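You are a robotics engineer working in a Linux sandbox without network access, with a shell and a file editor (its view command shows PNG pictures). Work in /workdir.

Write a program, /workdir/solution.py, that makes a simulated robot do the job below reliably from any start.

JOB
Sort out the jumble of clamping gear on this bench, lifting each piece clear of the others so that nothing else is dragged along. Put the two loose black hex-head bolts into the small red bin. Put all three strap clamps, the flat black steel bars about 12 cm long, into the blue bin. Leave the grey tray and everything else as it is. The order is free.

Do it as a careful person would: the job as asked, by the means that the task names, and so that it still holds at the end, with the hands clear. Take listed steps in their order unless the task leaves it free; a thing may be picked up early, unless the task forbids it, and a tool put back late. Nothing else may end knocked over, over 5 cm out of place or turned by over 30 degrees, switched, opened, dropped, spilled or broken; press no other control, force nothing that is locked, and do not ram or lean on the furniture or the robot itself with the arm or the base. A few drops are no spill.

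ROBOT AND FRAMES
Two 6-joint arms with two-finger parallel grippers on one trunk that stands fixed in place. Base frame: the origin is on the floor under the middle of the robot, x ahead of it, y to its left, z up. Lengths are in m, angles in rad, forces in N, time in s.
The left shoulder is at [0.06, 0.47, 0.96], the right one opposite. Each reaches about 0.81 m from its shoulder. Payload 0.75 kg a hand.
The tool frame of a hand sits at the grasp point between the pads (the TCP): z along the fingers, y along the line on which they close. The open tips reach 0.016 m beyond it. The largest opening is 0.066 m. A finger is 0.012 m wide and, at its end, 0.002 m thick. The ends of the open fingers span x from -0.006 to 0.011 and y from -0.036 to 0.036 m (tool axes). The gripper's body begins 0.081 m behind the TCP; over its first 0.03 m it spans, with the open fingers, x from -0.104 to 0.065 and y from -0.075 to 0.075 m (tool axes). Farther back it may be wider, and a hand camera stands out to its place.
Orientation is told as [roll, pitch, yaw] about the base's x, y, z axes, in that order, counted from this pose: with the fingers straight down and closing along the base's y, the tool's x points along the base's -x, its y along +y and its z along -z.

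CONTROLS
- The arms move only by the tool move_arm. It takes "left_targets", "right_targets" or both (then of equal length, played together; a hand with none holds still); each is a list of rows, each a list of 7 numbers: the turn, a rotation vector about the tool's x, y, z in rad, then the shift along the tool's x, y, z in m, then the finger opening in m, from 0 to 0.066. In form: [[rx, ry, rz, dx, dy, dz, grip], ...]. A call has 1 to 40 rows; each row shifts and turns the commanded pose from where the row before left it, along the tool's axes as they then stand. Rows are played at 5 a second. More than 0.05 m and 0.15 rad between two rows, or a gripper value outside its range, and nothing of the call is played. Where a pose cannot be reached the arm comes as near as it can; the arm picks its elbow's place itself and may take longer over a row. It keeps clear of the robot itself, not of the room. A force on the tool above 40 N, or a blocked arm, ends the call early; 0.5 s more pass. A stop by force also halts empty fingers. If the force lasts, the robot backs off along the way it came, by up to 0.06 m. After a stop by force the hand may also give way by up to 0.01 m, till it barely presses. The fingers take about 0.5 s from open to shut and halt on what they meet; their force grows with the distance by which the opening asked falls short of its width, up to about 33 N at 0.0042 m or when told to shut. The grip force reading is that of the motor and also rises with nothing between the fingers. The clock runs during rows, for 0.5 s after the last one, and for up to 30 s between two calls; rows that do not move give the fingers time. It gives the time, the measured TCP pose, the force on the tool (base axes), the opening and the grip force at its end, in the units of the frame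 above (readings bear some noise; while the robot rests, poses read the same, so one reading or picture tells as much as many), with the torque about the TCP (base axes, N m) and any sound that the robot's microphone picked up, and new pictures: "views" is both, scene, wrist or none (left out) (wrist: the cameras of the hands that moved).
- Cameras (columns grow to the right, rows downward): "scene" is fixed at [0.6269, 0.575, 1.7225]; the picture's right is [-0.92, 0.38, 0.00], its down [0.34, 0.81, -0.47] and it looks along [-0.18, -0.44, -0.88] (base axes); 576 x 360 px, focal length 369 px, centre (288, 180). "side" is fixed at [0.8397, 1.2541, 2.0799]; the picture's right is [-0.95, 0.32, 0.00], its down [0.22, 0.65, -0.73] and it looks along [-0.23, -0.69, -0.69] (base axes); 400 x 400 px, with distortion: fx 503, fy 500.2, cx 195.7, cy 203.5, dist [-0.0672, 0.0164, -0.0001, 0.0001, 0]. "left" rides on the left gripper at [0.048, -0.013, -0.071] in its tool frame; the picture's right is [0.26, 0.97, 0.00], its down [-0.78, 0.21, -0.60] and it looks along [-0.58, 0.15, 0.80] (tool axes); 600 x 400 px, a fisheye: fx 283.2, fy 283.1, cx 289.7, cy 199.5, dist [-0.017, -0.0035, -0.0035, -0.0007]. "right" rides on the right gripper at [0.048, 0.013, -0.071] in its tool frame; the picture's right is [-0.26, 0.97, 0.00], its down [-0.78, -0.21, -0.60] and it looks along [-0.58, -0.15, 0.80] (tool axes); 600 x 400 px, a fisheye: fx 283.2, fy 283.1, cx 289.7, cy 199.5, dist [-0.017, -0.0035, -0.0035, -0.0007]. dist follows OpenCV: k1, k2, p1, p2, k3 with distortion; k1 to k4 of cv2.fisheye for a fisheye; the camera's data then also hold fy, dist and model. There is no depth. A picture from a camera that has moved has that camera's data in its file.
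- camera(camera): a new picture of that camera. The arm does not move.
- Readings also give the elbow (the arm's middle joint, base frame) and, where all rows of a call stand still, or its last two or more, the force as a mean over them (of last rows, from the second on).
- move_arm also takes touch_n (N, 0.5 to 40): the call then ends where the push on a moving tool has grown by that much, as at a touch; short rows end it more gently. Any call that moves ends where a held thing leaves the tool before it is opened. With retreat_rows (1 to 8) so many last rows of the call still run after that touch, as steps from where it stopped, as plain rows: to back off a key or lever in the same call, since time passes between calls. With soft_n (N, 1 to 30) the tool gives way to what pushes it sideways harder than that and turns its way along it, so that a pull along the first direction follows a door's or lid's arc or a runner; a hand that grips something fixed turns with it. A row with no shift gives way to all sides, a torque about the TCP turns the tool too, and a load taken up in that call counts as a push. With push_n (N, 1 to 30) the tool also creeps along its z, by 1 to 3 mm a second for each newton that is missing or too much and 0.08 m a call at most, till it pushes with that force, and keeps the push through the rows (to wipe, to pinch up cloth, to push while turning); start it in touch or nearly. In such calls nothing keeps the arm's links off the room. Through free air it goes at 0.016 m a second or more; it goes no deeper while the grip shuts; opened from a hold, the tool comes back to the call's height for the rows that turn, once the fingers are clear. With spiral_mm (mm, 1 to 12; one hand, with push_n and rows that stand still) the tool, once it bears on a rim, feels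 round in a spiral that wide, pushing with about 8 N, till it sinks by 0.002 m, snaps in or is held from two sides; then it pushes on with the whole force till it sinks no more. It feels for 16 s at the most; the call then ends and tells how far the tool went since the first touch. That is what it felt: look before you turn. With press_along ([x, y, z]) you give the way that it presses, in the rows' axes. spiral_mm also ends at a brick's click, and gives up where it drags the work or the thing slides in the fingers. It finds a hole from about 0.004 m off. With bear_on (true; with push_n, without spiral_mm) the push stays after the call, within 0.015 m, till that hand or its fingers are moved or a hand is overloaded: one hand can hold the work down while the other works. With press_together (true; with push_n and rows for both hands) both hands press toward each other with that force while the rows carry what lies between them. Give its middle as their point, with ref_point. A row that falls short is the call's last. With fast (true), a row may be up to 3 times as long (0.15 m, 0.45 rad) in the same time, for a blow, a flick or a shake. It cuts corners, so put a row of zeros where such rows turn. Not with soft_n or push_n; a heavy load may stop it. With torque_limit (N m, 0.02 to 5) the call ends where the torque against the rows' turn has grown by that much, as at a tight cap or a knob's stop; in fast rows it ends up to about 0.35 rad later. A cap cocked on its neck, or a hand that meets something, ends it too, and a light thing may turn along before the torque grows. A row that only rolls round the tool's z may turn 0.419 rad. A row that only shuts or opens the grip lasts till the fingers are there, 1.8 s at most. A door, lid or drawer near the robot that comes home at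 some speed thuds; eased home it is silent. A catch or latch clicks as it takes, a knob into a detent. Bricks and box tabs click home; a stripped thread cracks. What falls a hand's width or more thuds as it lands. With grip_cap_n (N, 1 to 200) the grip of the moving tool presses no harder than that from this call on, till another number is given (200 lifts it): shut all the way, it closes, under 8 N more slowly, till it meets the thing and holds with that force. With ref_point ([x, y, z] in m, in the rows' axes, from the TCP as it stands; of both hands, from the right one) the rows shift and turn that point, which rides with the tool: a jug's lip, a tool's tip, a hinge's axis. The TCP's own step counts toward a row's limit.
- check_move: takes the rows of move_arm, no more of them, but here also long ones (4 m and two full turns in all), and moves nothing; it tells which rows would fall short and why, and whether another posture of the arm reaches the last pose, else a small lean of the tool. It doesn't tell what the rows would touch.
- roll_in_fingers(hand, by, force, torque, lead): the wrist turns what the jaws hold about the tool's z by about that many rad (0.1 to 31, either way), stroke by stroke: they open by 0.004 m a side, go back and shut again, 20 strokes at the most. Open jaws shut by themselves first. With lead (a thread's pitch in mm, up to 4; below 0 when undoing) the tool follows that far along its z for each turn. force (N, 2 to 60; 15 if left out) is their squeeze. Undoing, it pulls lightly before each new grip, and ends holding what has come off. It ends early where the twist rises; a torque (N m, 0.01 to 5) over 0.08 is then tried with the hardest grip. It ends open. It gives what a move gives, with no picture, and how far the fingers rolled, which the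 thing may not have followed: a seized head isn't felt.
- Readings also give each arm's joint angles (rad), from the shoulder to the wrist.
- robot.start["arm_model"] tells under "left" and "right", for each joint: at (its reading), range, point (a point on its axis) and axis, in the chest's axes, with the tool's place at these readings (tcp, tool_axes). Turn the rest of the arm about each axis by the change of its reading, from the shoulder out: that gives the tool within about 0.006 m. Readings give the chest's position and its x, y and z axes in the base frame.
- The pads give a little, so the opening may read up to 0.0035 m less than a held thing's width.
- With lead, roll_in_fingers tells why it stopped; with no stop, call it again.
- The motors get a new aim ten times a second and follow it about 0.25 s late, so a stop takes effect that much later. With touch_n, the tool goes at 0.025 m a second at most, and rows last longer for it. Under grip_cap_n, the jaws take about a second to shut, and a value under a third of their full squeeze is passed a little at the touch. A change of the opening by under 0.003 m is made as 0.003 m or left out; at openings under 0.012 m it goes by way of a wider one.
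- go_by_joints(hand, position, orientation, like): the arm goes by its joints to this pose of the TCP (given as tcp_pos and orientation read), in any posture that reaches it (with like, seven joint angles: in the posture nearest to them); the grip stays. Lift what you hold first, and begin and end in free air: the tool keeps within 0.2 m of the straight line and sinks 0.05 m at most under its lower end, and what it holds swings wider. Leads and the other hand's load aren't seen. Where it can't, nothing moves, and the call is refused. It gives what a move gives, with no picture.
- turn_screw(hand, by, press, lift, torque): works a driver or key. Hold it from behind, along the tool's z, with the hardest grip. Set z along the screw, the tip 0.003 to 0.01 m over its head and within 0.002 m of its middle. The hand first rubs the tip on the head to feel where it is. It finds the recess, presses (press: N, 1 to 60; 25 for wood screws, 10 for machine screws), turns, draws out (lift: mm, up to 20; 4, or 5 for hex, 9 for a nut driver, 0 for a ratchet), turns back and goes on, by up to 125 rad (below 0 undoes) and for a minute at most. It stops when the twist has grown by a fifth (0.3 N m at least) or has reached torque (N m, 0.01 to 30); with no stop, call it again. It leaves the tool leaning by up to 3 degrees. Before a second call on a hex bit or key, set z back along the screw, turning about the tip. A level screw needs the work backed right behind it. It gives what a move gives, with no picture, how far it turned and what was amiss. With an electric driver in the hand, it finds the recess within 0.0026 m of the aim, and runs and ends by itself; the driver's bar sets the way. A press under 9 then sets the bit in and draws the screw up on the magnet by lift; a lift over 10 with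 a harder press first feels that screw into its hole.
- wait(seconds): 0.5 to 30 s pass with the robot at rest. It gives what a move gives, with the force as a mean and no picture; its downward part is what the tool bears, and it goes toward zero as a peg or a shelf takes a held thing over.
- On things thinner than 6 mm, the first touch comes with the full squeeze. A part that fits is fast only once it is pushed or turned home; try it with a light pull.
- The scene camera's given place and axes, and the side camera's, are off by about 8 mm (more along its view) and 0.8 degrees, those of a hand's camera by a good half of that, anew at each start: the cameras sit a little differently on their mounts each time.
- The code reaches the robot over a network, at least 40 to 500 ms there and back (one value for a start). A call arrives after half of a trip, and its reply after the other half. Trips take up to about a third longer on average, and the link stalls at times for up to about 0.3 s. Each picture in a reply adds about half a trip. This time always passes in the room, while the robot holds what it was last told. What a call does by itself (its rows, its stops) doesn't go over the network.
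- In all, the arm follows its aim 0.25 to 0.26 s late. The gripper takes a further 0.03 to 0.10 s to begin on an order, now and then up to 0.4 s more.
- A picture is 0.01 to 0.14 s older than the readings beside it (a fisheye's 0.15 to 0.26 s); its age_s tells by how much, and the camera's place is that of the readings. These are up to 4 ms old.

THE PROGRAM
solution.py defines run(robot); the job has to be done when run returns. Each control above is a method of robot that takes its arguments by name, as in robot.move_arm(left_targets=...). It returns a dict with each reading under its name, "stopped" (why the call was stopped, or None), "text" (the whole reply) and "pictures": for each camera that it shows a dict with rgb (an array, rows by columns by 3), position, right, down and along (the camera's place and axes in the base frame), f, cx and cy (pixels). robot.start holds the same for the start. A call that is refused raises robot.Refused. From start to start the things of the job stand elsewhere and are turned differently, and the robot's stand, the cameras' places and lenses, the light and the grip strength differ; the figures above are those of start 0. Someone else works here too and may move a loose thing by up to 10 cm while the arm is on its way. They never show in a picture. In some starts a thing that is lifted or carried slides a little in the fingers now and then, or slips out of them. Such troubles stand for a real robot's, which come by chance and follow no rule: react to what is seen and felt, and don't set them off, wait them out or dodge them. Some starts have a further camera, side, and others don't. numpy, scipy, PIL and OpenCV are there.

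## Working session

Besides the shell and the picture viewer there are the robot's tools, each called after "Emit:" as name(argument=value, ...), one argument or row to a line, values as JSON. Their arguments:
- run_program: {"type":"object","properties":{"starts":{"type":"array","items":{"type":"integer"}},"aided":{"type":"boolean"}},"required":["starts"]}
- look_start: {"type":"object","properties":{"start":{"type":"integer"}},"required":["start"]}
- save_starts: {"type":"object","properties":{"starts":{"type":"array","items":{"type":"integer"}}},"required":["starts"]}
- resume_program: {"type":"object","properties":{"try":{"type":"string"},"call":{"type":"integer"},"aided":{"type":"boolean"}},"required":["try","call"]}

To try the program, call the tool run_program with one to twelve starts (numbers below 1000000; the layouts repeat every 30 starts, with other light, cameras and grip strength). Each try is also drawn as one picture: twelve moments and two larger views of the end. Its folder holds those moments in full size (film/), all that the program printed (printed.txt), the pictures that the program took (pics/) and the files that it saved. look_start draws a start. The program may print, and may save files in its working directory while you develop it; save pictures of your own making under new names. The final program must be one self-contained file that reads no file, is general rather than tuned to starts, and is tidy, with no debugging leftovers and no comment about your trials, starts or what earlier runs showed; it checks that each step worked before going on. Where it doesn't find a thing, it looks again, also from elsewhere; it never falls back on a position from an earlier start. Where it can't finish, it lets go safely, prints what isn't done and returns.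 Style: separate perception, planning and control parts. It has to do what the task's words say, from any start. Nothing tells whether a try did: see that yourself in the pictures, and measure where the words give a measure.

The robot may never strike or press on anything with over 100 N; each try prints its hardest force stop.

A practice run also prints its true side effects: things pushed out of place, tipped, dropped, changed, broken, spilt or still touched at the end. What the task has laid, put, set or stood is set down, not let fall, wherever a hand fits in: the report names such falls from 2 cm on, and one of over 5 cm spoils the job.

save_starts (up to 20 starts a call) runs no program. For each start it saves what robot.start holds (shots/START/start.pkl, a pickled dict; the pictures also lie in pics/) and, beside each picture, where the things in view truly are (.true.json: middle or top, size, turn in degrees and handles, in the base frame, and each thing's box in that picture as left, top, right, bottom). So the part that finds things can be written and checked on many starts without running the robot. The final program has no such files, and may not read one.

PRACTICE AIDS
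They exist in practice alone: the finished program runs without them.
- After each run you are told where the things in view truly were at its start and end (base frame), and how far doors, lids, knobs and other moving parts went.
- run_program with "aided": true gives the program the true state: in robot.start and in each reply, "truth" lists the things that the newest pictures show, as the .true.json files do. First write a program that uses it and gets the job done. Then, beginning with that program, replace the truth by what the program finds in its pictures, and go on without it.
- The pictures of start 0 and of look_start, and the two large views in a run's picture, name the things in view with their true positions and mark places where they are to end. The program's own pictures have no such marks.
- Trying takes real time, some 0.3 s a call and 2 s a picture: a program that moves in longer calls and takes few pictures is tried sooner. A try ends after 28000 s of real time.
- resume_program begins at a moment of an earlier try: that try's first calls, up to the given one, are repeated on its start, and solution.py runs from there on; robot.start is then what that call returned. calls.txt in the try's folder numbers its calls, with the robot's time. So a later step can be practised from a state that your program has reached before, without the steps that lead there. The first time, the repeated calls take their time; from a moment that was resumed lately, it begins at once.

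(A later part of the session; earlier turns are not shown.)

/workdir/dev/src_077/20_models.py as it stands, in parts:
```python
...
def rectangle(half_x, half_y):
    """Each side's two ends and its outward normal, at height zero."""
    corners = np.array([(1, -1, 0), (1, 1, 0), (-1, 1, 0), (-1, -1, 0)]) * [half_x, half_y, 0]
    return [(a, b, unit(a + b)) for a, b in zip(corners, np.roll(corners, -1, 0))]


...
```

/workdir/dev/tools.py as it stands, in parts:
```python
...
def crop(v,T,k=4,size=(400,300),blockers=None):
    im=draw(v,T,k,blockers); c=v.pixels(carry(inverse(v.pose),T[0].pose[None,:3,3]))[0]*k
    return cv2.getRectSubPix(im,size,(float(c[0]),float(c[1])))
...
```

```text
truly, parts that move: first bench front tapping arm elbow turns from -64 (shut) to 236 (open) degrees: -0 at the start, -0 to -0 on the way, -0 at the end; first bench front tapping arm lower bar turns from 9 (shut) to -56 (open) degrees: -0 at the start, -0 to -0 on the way, -0 at the end; first bench front tapping arm gas spring rod turns from -80 (shut) to 80 (open) degrees: -0 at the start, -0 to -0 on the way, -0 at the end; first bench front tapping arm gas spring slides from -120 (shut) to 120 (open) mm: -0 at the start, -0 to -0 on the way, -0 at the end; first bench front tapping arm chuck turns from 0 (shut) to 360 (open) degrees: -0 at the start, -0 to -0 on the way, -0 at the end; first bench front tapping arm housing turns from -110 (shut) to 110 (open) degrees: 0 at the start, 0 to 0 on the way, 0 at the end; first bench rear tapping arm housing turns from -110 (shut) to 110 (open) degrees: 0 at the start, 0 to 0 on the way, 0 at the end; first bench left drawer slides from 0 (shut) to 380 (open) mm: 0 at the start, 0 to 0 on the way, 0 at the end

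start 331: the program ran to its end; ended at 353 s after 134 calls; force stops 0; side effects: none; picture: runs/077_start331/film.png
truly, at the start (base frame, m): long hex bolt middle [0.375, -0.035, 0.791], turned -120.0 degrees; reject bin middle [0.347, -0.189, 0.806], turned 102.0 degrees; long hex bolt middle [0.438, -0.03, 0.791], turned -70.0 degrees; strap clamp middle [0.424, 0.147, 0.799], turned 180.0 degrees; parts bin middle [0.618, 0.356, 0.812], turned 28.0 degrees; strap clamp middle [0.375, 0.074, 0.799], turned -90.0 degrees; strap clamp middle [0.438, 0.074, 0.799], turned -90.0 degrees; first bench front tapping arm lower bar middle [0.293, 0.05, 1.335], turned to -0.0 degrees (shut 9.0, open -56.0); first bench front tapping arm elbow middle [0.509, -0.055, 1.24], turned to -0.0 degrees (shut -64.0, open 236.0); report tray middle [0.405, 0.04, 0.793], turned -90.0 degrees; first bench front tapping arm gas spring rod middle [0.454, 0.034, 1.283], turned to -0.0 degrees (shut -80.0, open 80.0); first bench front tapping arm gas spring middle [0.363, 0.079, 1.385], slid to -0.0 (shut -0.12, open 0.12); empty tap holder middle [-0.01, 0.199, 1.273], turned 180.0 degrees; first bench front tapping arm chuck middle [-0.01, 0.199, 1.31], turned to -0.0 degrees (shut 0.0, open 360.0); first bench front tapping arm upper bar middle [0.297, 0.049, 1.431], turned to -0.0 degrees (shut -61.0, open 14.0); shop rag middle [0.617, -0.159, 0.789], its own corners [[0.656, -0.09, 0.787], [0.57, -0.143, 0.777], [0.645, -0.231, 0.777], [0.561, -0.148, 0.777]], 40% lying open
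truly, at the end (base frame, m): long hex bolt middle [0.37, -0.181, 0.792], turned -80.0 degrees; reject bin middle [0.347, -0.189, 0.806], turned 102.0 degrees; long hex bolt middle [0.323, -0.19, 0.791], turned -75.0 degrees; strap clamp middle [0.652, 0.301, 0.799], turned -170.0 degrees; parts bin middle [0.616, 0.355, 0.812], turned 28.0 degrees; strap clamp middle [0.649, 0.375, 0.799], turned -51.0 degrees; strap clamp middle [0.567, 0.367, 0.799], turned -52.0 degrees; empty tap holder middle [0.395, 0.44, 0.813], turned 180.0 degrees; setting block middle [0.625, -0.29, 0.802], turned -132.0 degrees; first bench rear tapping arm housing middle [0.62, -0.52, 1.095], turned to 0.0 degrees (shut -110.0, open 110.0); shop rag middle [0.617, -0.159, 0.789], its own corners [[0.656, -0.09, 0.787], [0.57, -0.143, 0.777], [0.645, -0.231, 0.777], [0.561, -0.148, 0.777]], 40% lying open; first bench front tapping arm housing middle [0.657, 0.195, 1.095], turned to 0.0 degrees (shut -110.0, open 110.0); first bench rear tapping arm power switch middle [0.717, -0.4, 1.19], turned to 0.0 degrees (shut 0.0, open 90.0); first bench front tapping arm power switch middle [0.734, 0.33, 1.19], turned to 0.0 degrees (shut 0.0, open 90.0); adjustable wrench middle [0.737, -0.127, 0.784], turned -140.0 degrees; report tray middle [0.405, 0.04, 0.793], turned -90.0 degrees
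truly, parts that move: first bench front tapping arm lower bar turns from 9 (shut) to -56 (open) degrees: -0 at the start, -0 to -0 on the way, -0 at the end; first bench front tapping arm elbow turns from -64 (shut) to 236 (open) degrees: -0 at the start, -0 to -0 on the way, -0 at the end; first bench front tapping arm gas spring rod turns from -80 (shut) to 80 (open) degrees: -0 at the start, -0 to -0 on the way, -0 at the end; first bench front tapping arm gas spring slides from -120 (shut) to 120 (open) mm: -0 at the start, -0 to -0 on the way, -0 at the end; first bench front tapping arm chuck turns from 0 (shut) to 360 (open) degrees: -0 at the start, -0 to -0 on the way, -0 at the end; first bench front tapping arm upper bar turns from -61 (shut) to 14 (open) degrees: -0 at the start, -0 to -0 on the way, -0 at the end; first bench rear tapping arm housing turns from -110 (shut) to 110 (open) degrees: 0 at the start, 0 to 0 on the way, 0 at the end; first bench front tapping arm housing turns from -110 (shut) to 110 (open) degrees: 0 at the start, 0 to 0 on the way, 0 at the end
```

```bash
cd /workdir && cmp solution.py dev/safe_077.py && echo same && wc -l solution.py && ls runs | tail -20 && cat dev/inbin.py && ls runs/077_start327
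```

```text
same
2551 solution.py
075_start312
075_start313
075_start314
075_start315
075_start338
075_start395
076_start316
076_start317
077_start318
077_start319
077_start320
077_start321
077_start322
077_start324
077_start325
077_start326
077_start327
077_start328
077_start330
077_start331
import numpy as np,sys
# line: start  red x y yaw  b b  blue x y yaw  c c c
for l in sys.stdin:
    v=list(map(float,l.split())); out=[]
    for (x,y,a),pts,half in ((v[1:4],v[4:8],(.051,.066)),(v[8:11],v[11:17],(.0785,.106))):
        a=np.radians(a); R=np.array([[np.cos(a),-np.sin(a)],[np.sin(a),np.cos(a)]])
        out.append(((half-np.abs((np.reshape(pts,(-1,2))-(x,y))@R)).min(1)*1e3).round().astype(int).tolist())
    print(int(v[0]),'mm inside the nearest wall: bolts',out[0],'clamps',out[1])
calls.txt
film
film.png
pics
printed.txt
solution.py
```

View /workdir/runs/077_start327/film.png

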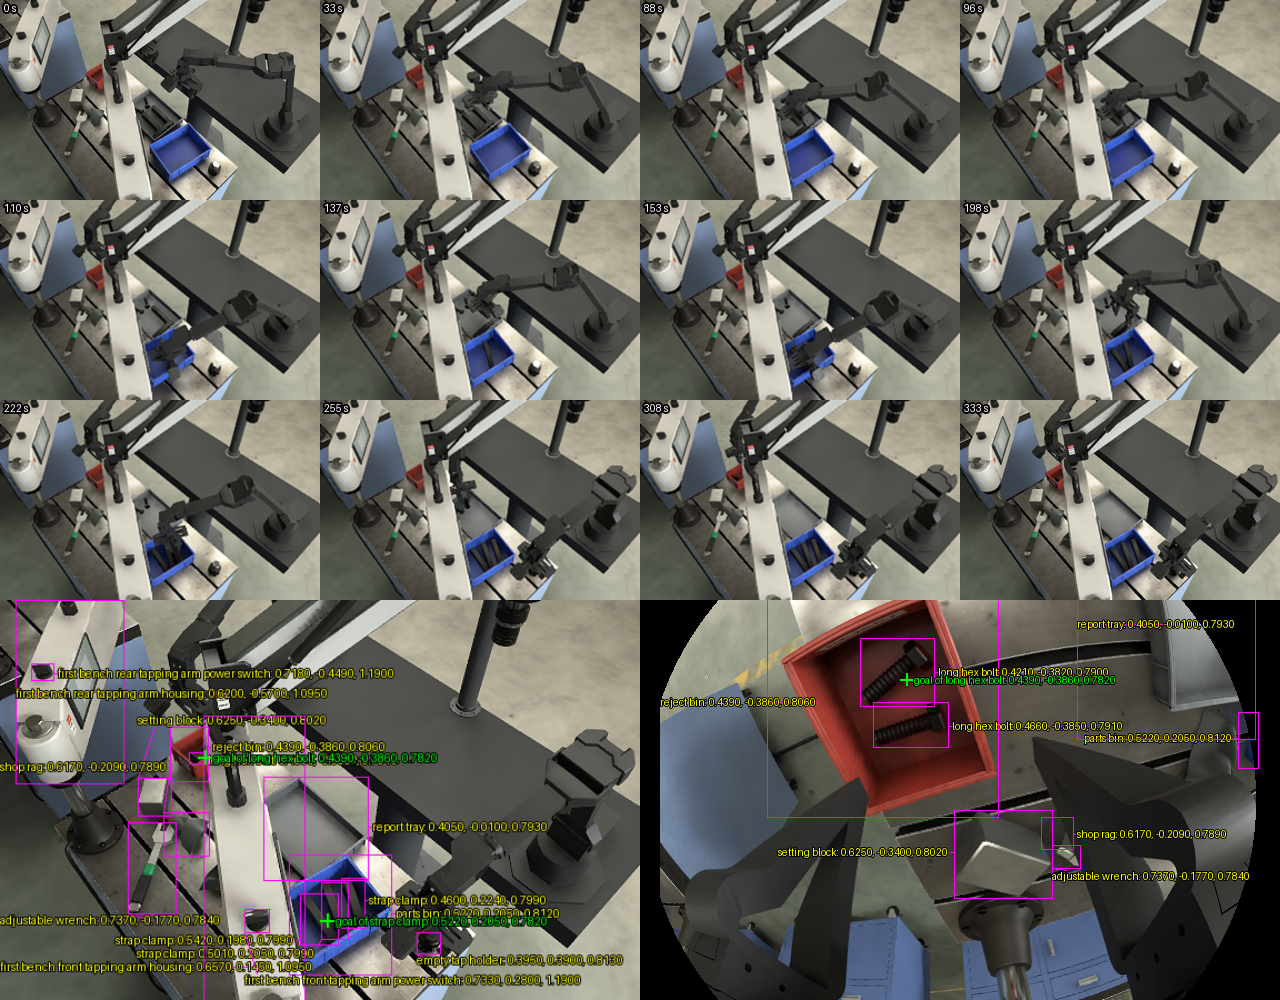

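```bash
cd /workdir && for d in runs/077_start*; do echo "== $d"; cmp $d/solution.py solution.py; tail -n 4 $d/printed.txt; done; ls runs/077_start327/film; grep -n -i -E "open\(|np\.load|np\.save|imwrite|pickle|truth|\bstart [0-9]|debug|TODO" solution.py
```

```text
== runs/077_start318
Setback: the strap clamp slipped out
Setback: the bolt slipped out
== runs/077_start319
== runs/077_start320
Setback: the strap clamp slipped out
== runs/077_start321
== runs/077_start322
Setback: the strap clamp slipped out
Setback: the strap clamp slipped out
== runs/077_start324
== runs/077_start325
Setback: the strap clamp slipped out
== runs/077_start326
== runs/077_start327
== runs/077_start328
Setback: the bolt slipped out
== runs/077_start330
== runs/077_start331
00_0s.png
01_33s.png
02_88s.png
03_96s.png
04_110s.png
05_137s.png
06_153s.png
07_198s.png
08_222s.png
09_255s.png
10_308s.png
11_333s.png
```

```bash
cd /workdir && python3 -c "
from PIL import Image, ImageDraw
S=[318,319,320,321,322,324,325,326,328,330,331]
for k,grp in enumerate([S[0:4],S[4:8],S[8:]]):
    out=Image.new('RGB',(1280,400*len(grp)))
    for i,s in enumerate(grp):
        im=Image.open(f'runs/077_start{s}/film.png').convert('RGB')
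        c=im.crop((0,im.height-400,1280,im.height)); d=ImageDraw.Draw(c); d.rectangle((0,0,40,14),fill='black'); d.text((2,2),str(s),fill='white')
        out.paste(c,(0,400*i))
    out.save(f'dev/ends077_{k}.png')
"; head -40 runs/077_start327/calls.txt | cut -c1-200
```

```text
1 25.6 s move_arm
2 27.8 s move_arm
3 28.0 s camera
4 32.6 s move_arm
5 32.7 s camera
6 71.4 s move_arm
7 75.5 s move_arm
8 75.7 s camera
9 81.6 s move_arm
10 81.7 s camera
11 84.4 s move_arm
12 85.8 s move_arm
13 88.3 s move_arm
14 88.4 s camera
15 88.8 s camera
16 89.1 s camera
17 89.6 s camera
18 95.8 s camera
19 99.1 s move_arm
20 99.2 s camera
21 103.7 s move_arm
22 103.9 s camera
23 107.5 s move_arm
24 108.9 s move_arm
25 110.0 s move_arm
26 111.0 s move_arm
27 112.3 s move_arm
28 113.3 s move_arm
29 114.8 s move_arm
30 117.1 s move_arm
31 118.5 s move_arm
32 118.7 s camera
33 128.3 s move_arm
34 128.5 s camera
35 130.7 s move_arm
36 130.9 s camera
37 133.4 s move_arm
38 134.9 s move_arm
39 137.3 s move_arm
40 137.5 s camera
```

View /workdir/dev/ends077_0.png

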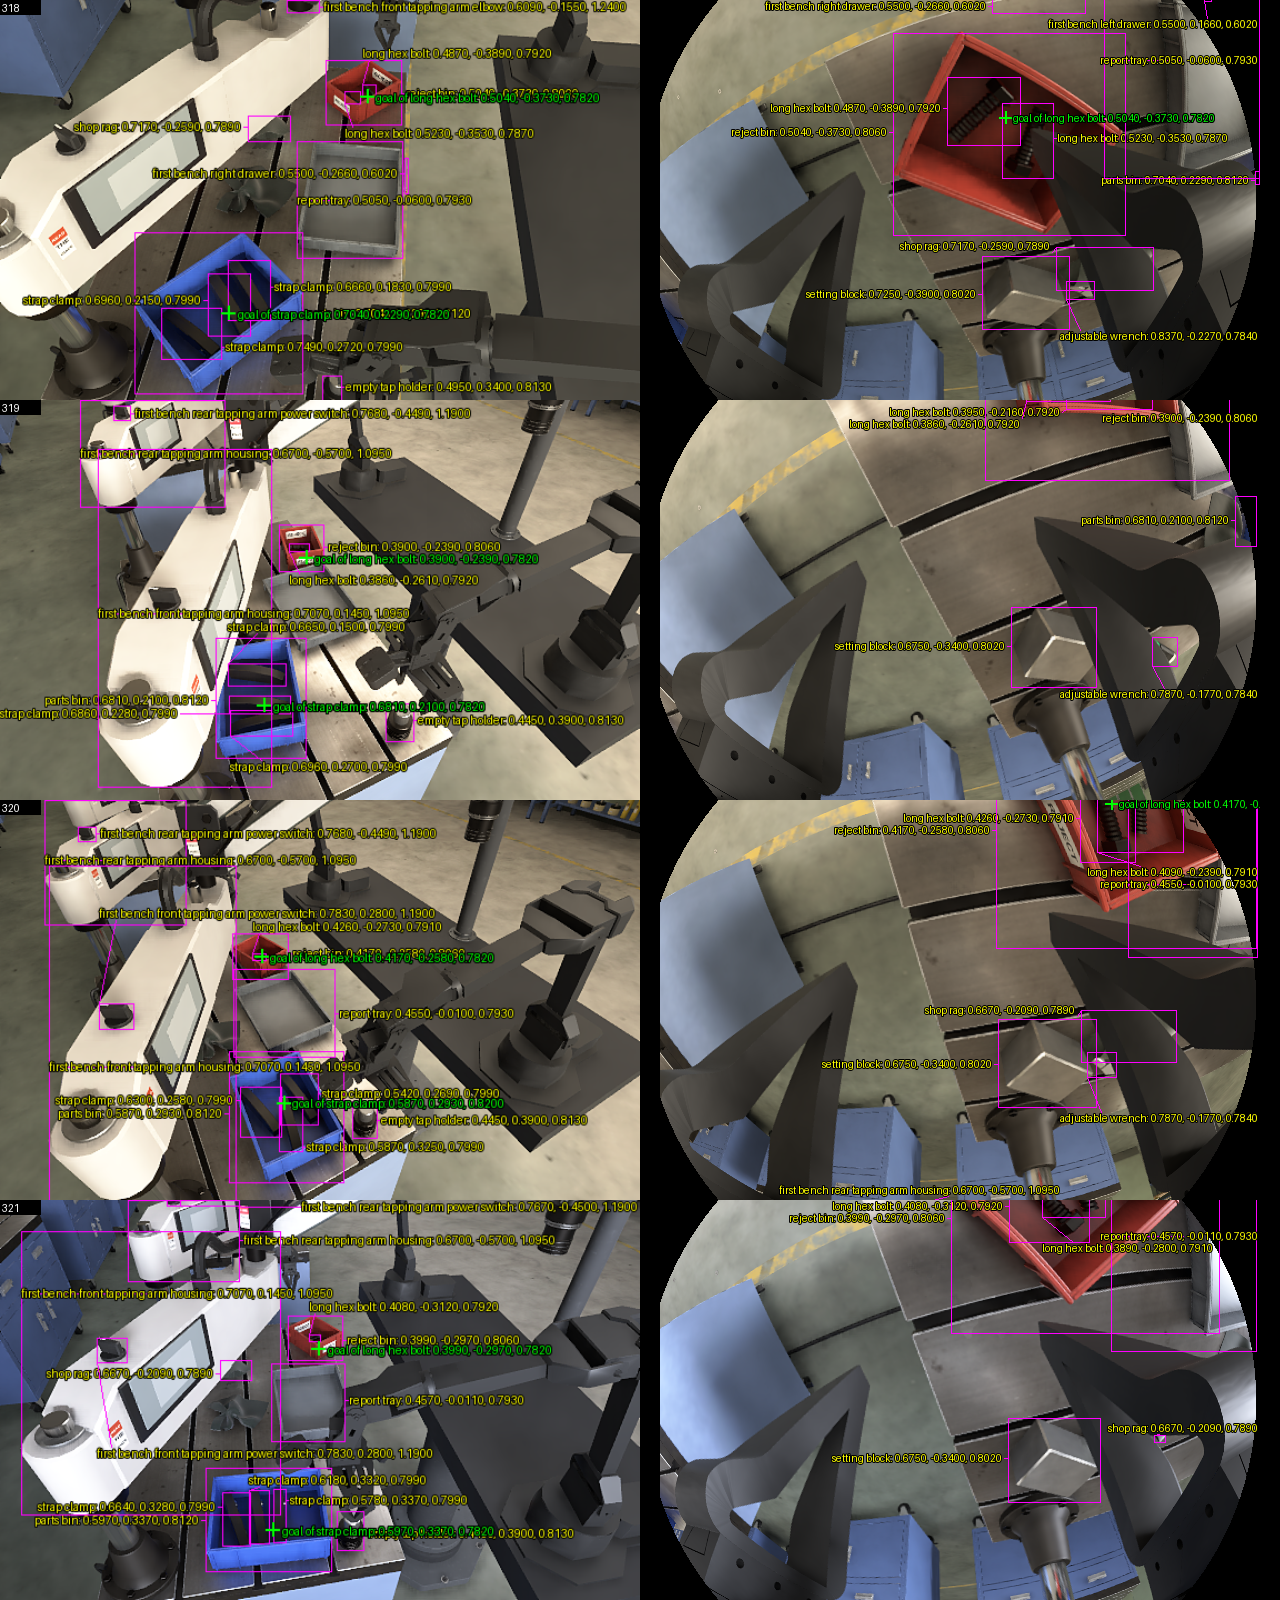

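View /workdir/dev/ends077_1.png

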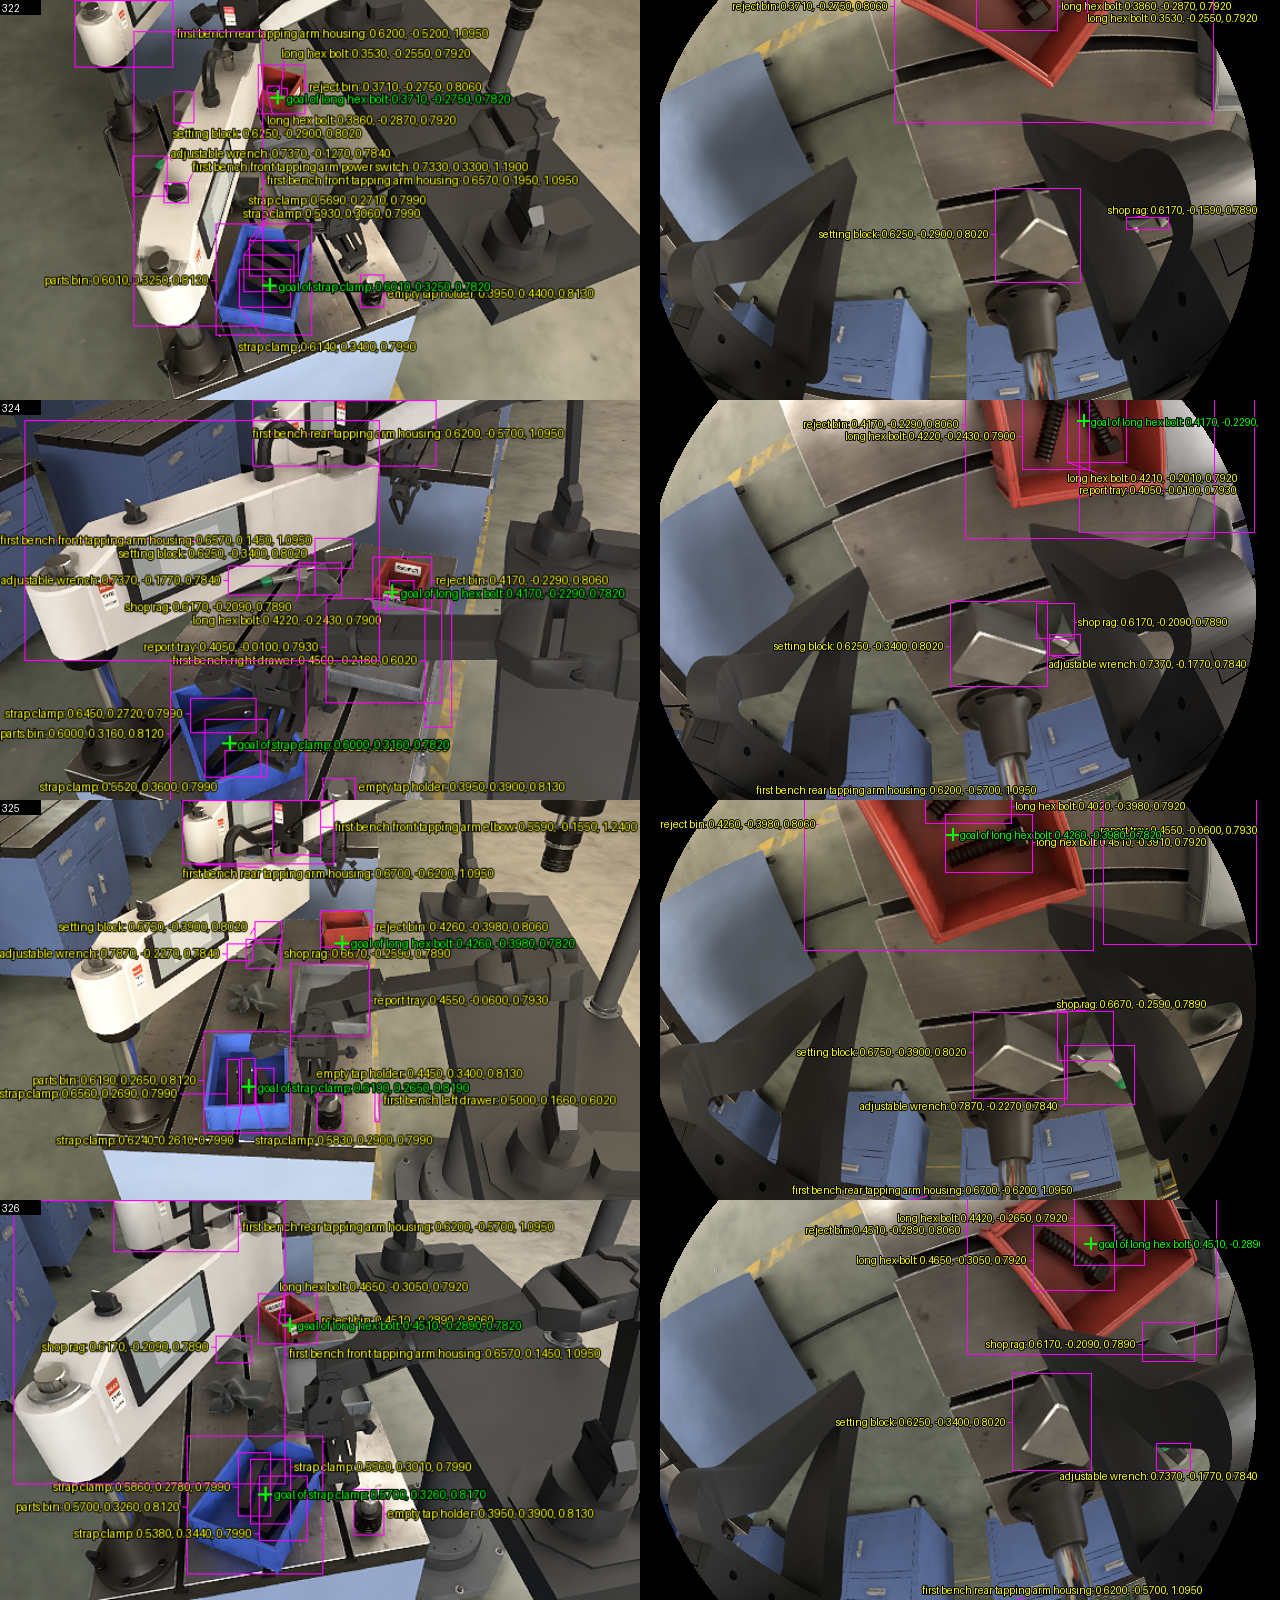

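View /workdir/dev/ends077_2.png

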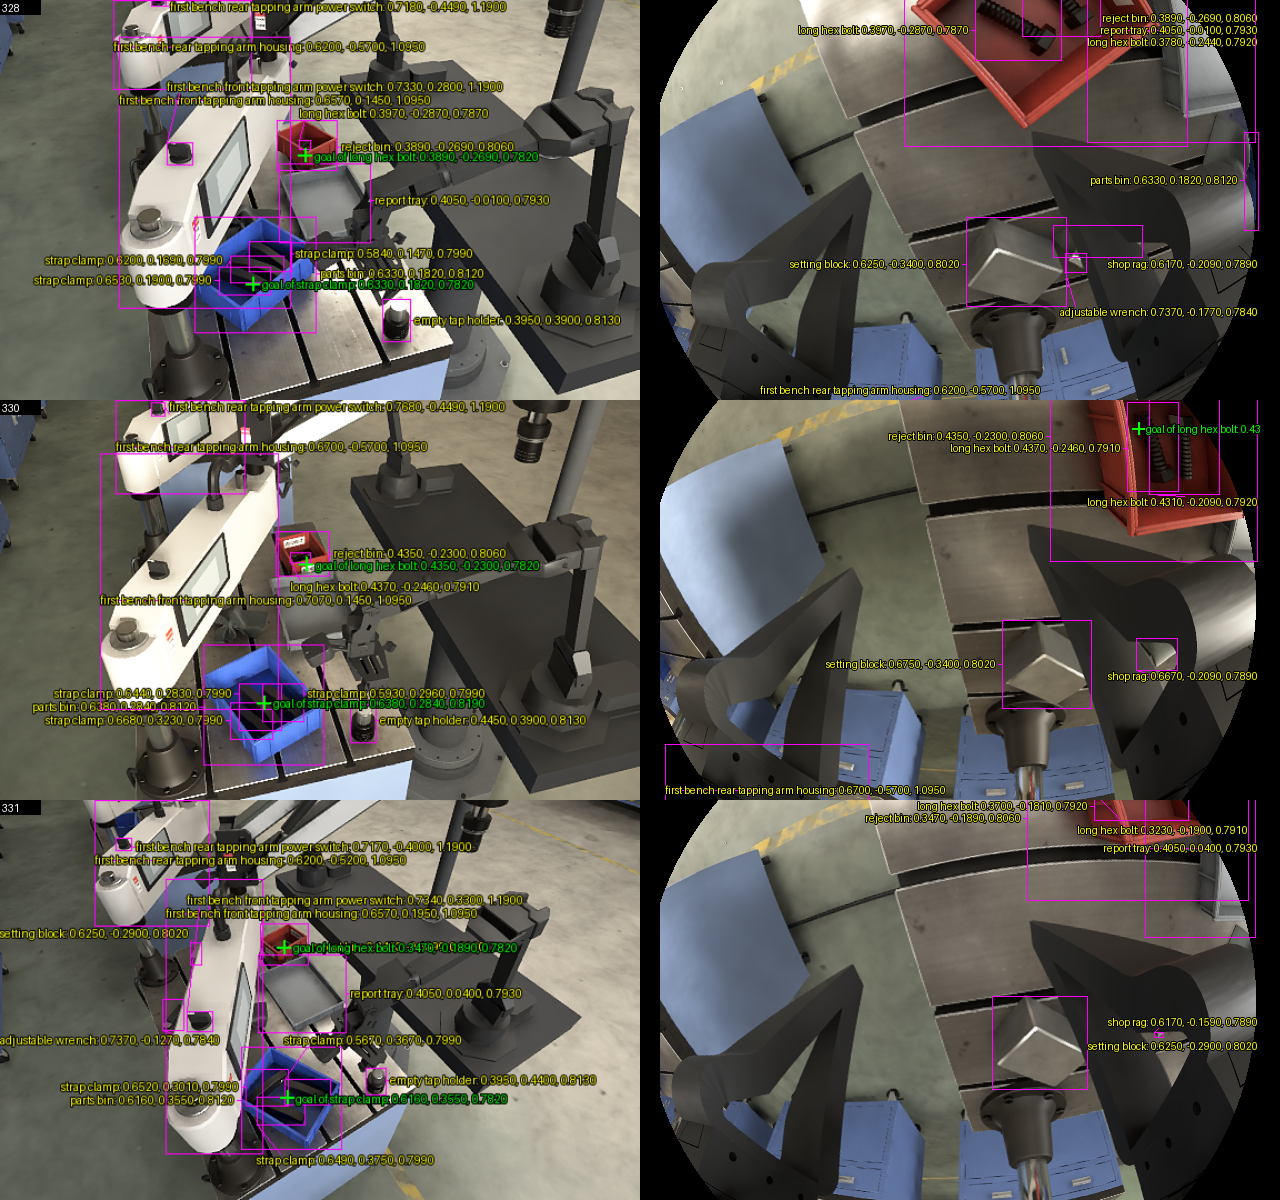

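```bash
cd /workdir && ls runs/077_start324/pics | grep png | tail -30; python3 -c "
from PIL import Image, ImageDraw
import glob
f=sorted(glob.glob('runs/077_start324/pics/*left*.png'))[-4:]
out=Image.new('RGB',(1200,800))
for i,p in enumerate(f):
    im=Image.open(p).convert('RGB'); ImageDraw.Draw(im).text((2,2),p[-14:],fill='white'); out.paste(im,(600*(i%2),400*(i//2)))
out.save('dev/ends077_324.png')
"
```

```text
010_left.png
012_left.png
017_left.png
020_left.png
022_left.png
034_left.png
039_left.png
041_left.png
046_left.png
048_left.png
051_left.png
062_left.png
066_left.png
069_left.png
082_left.png
084_left.png
089_left.png
091_left.png
094_left.png
105_left.png
110_right.png
113_right.png
117_right.png
119_right.png
130_right.png
134_right.png
136_right.png
140_right.png
143_right.png
153_right.png
```

View /workdir/dev/ends077_324.png

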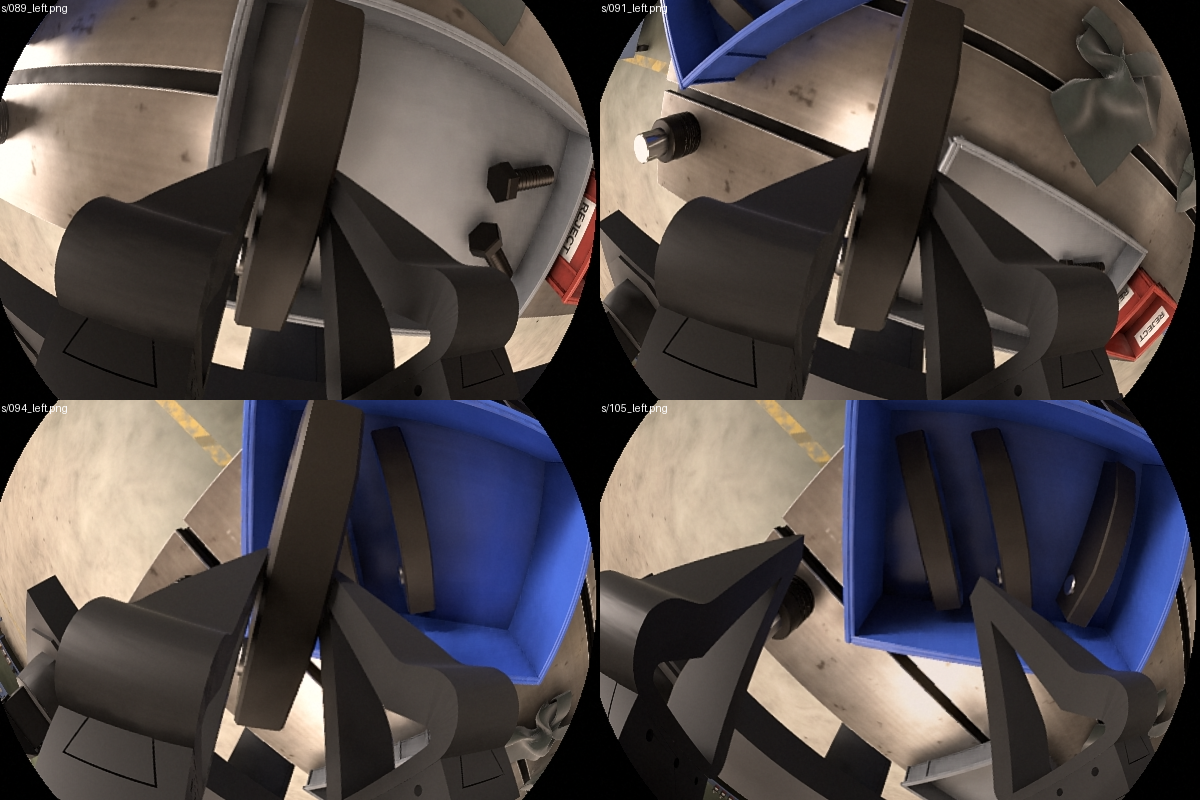

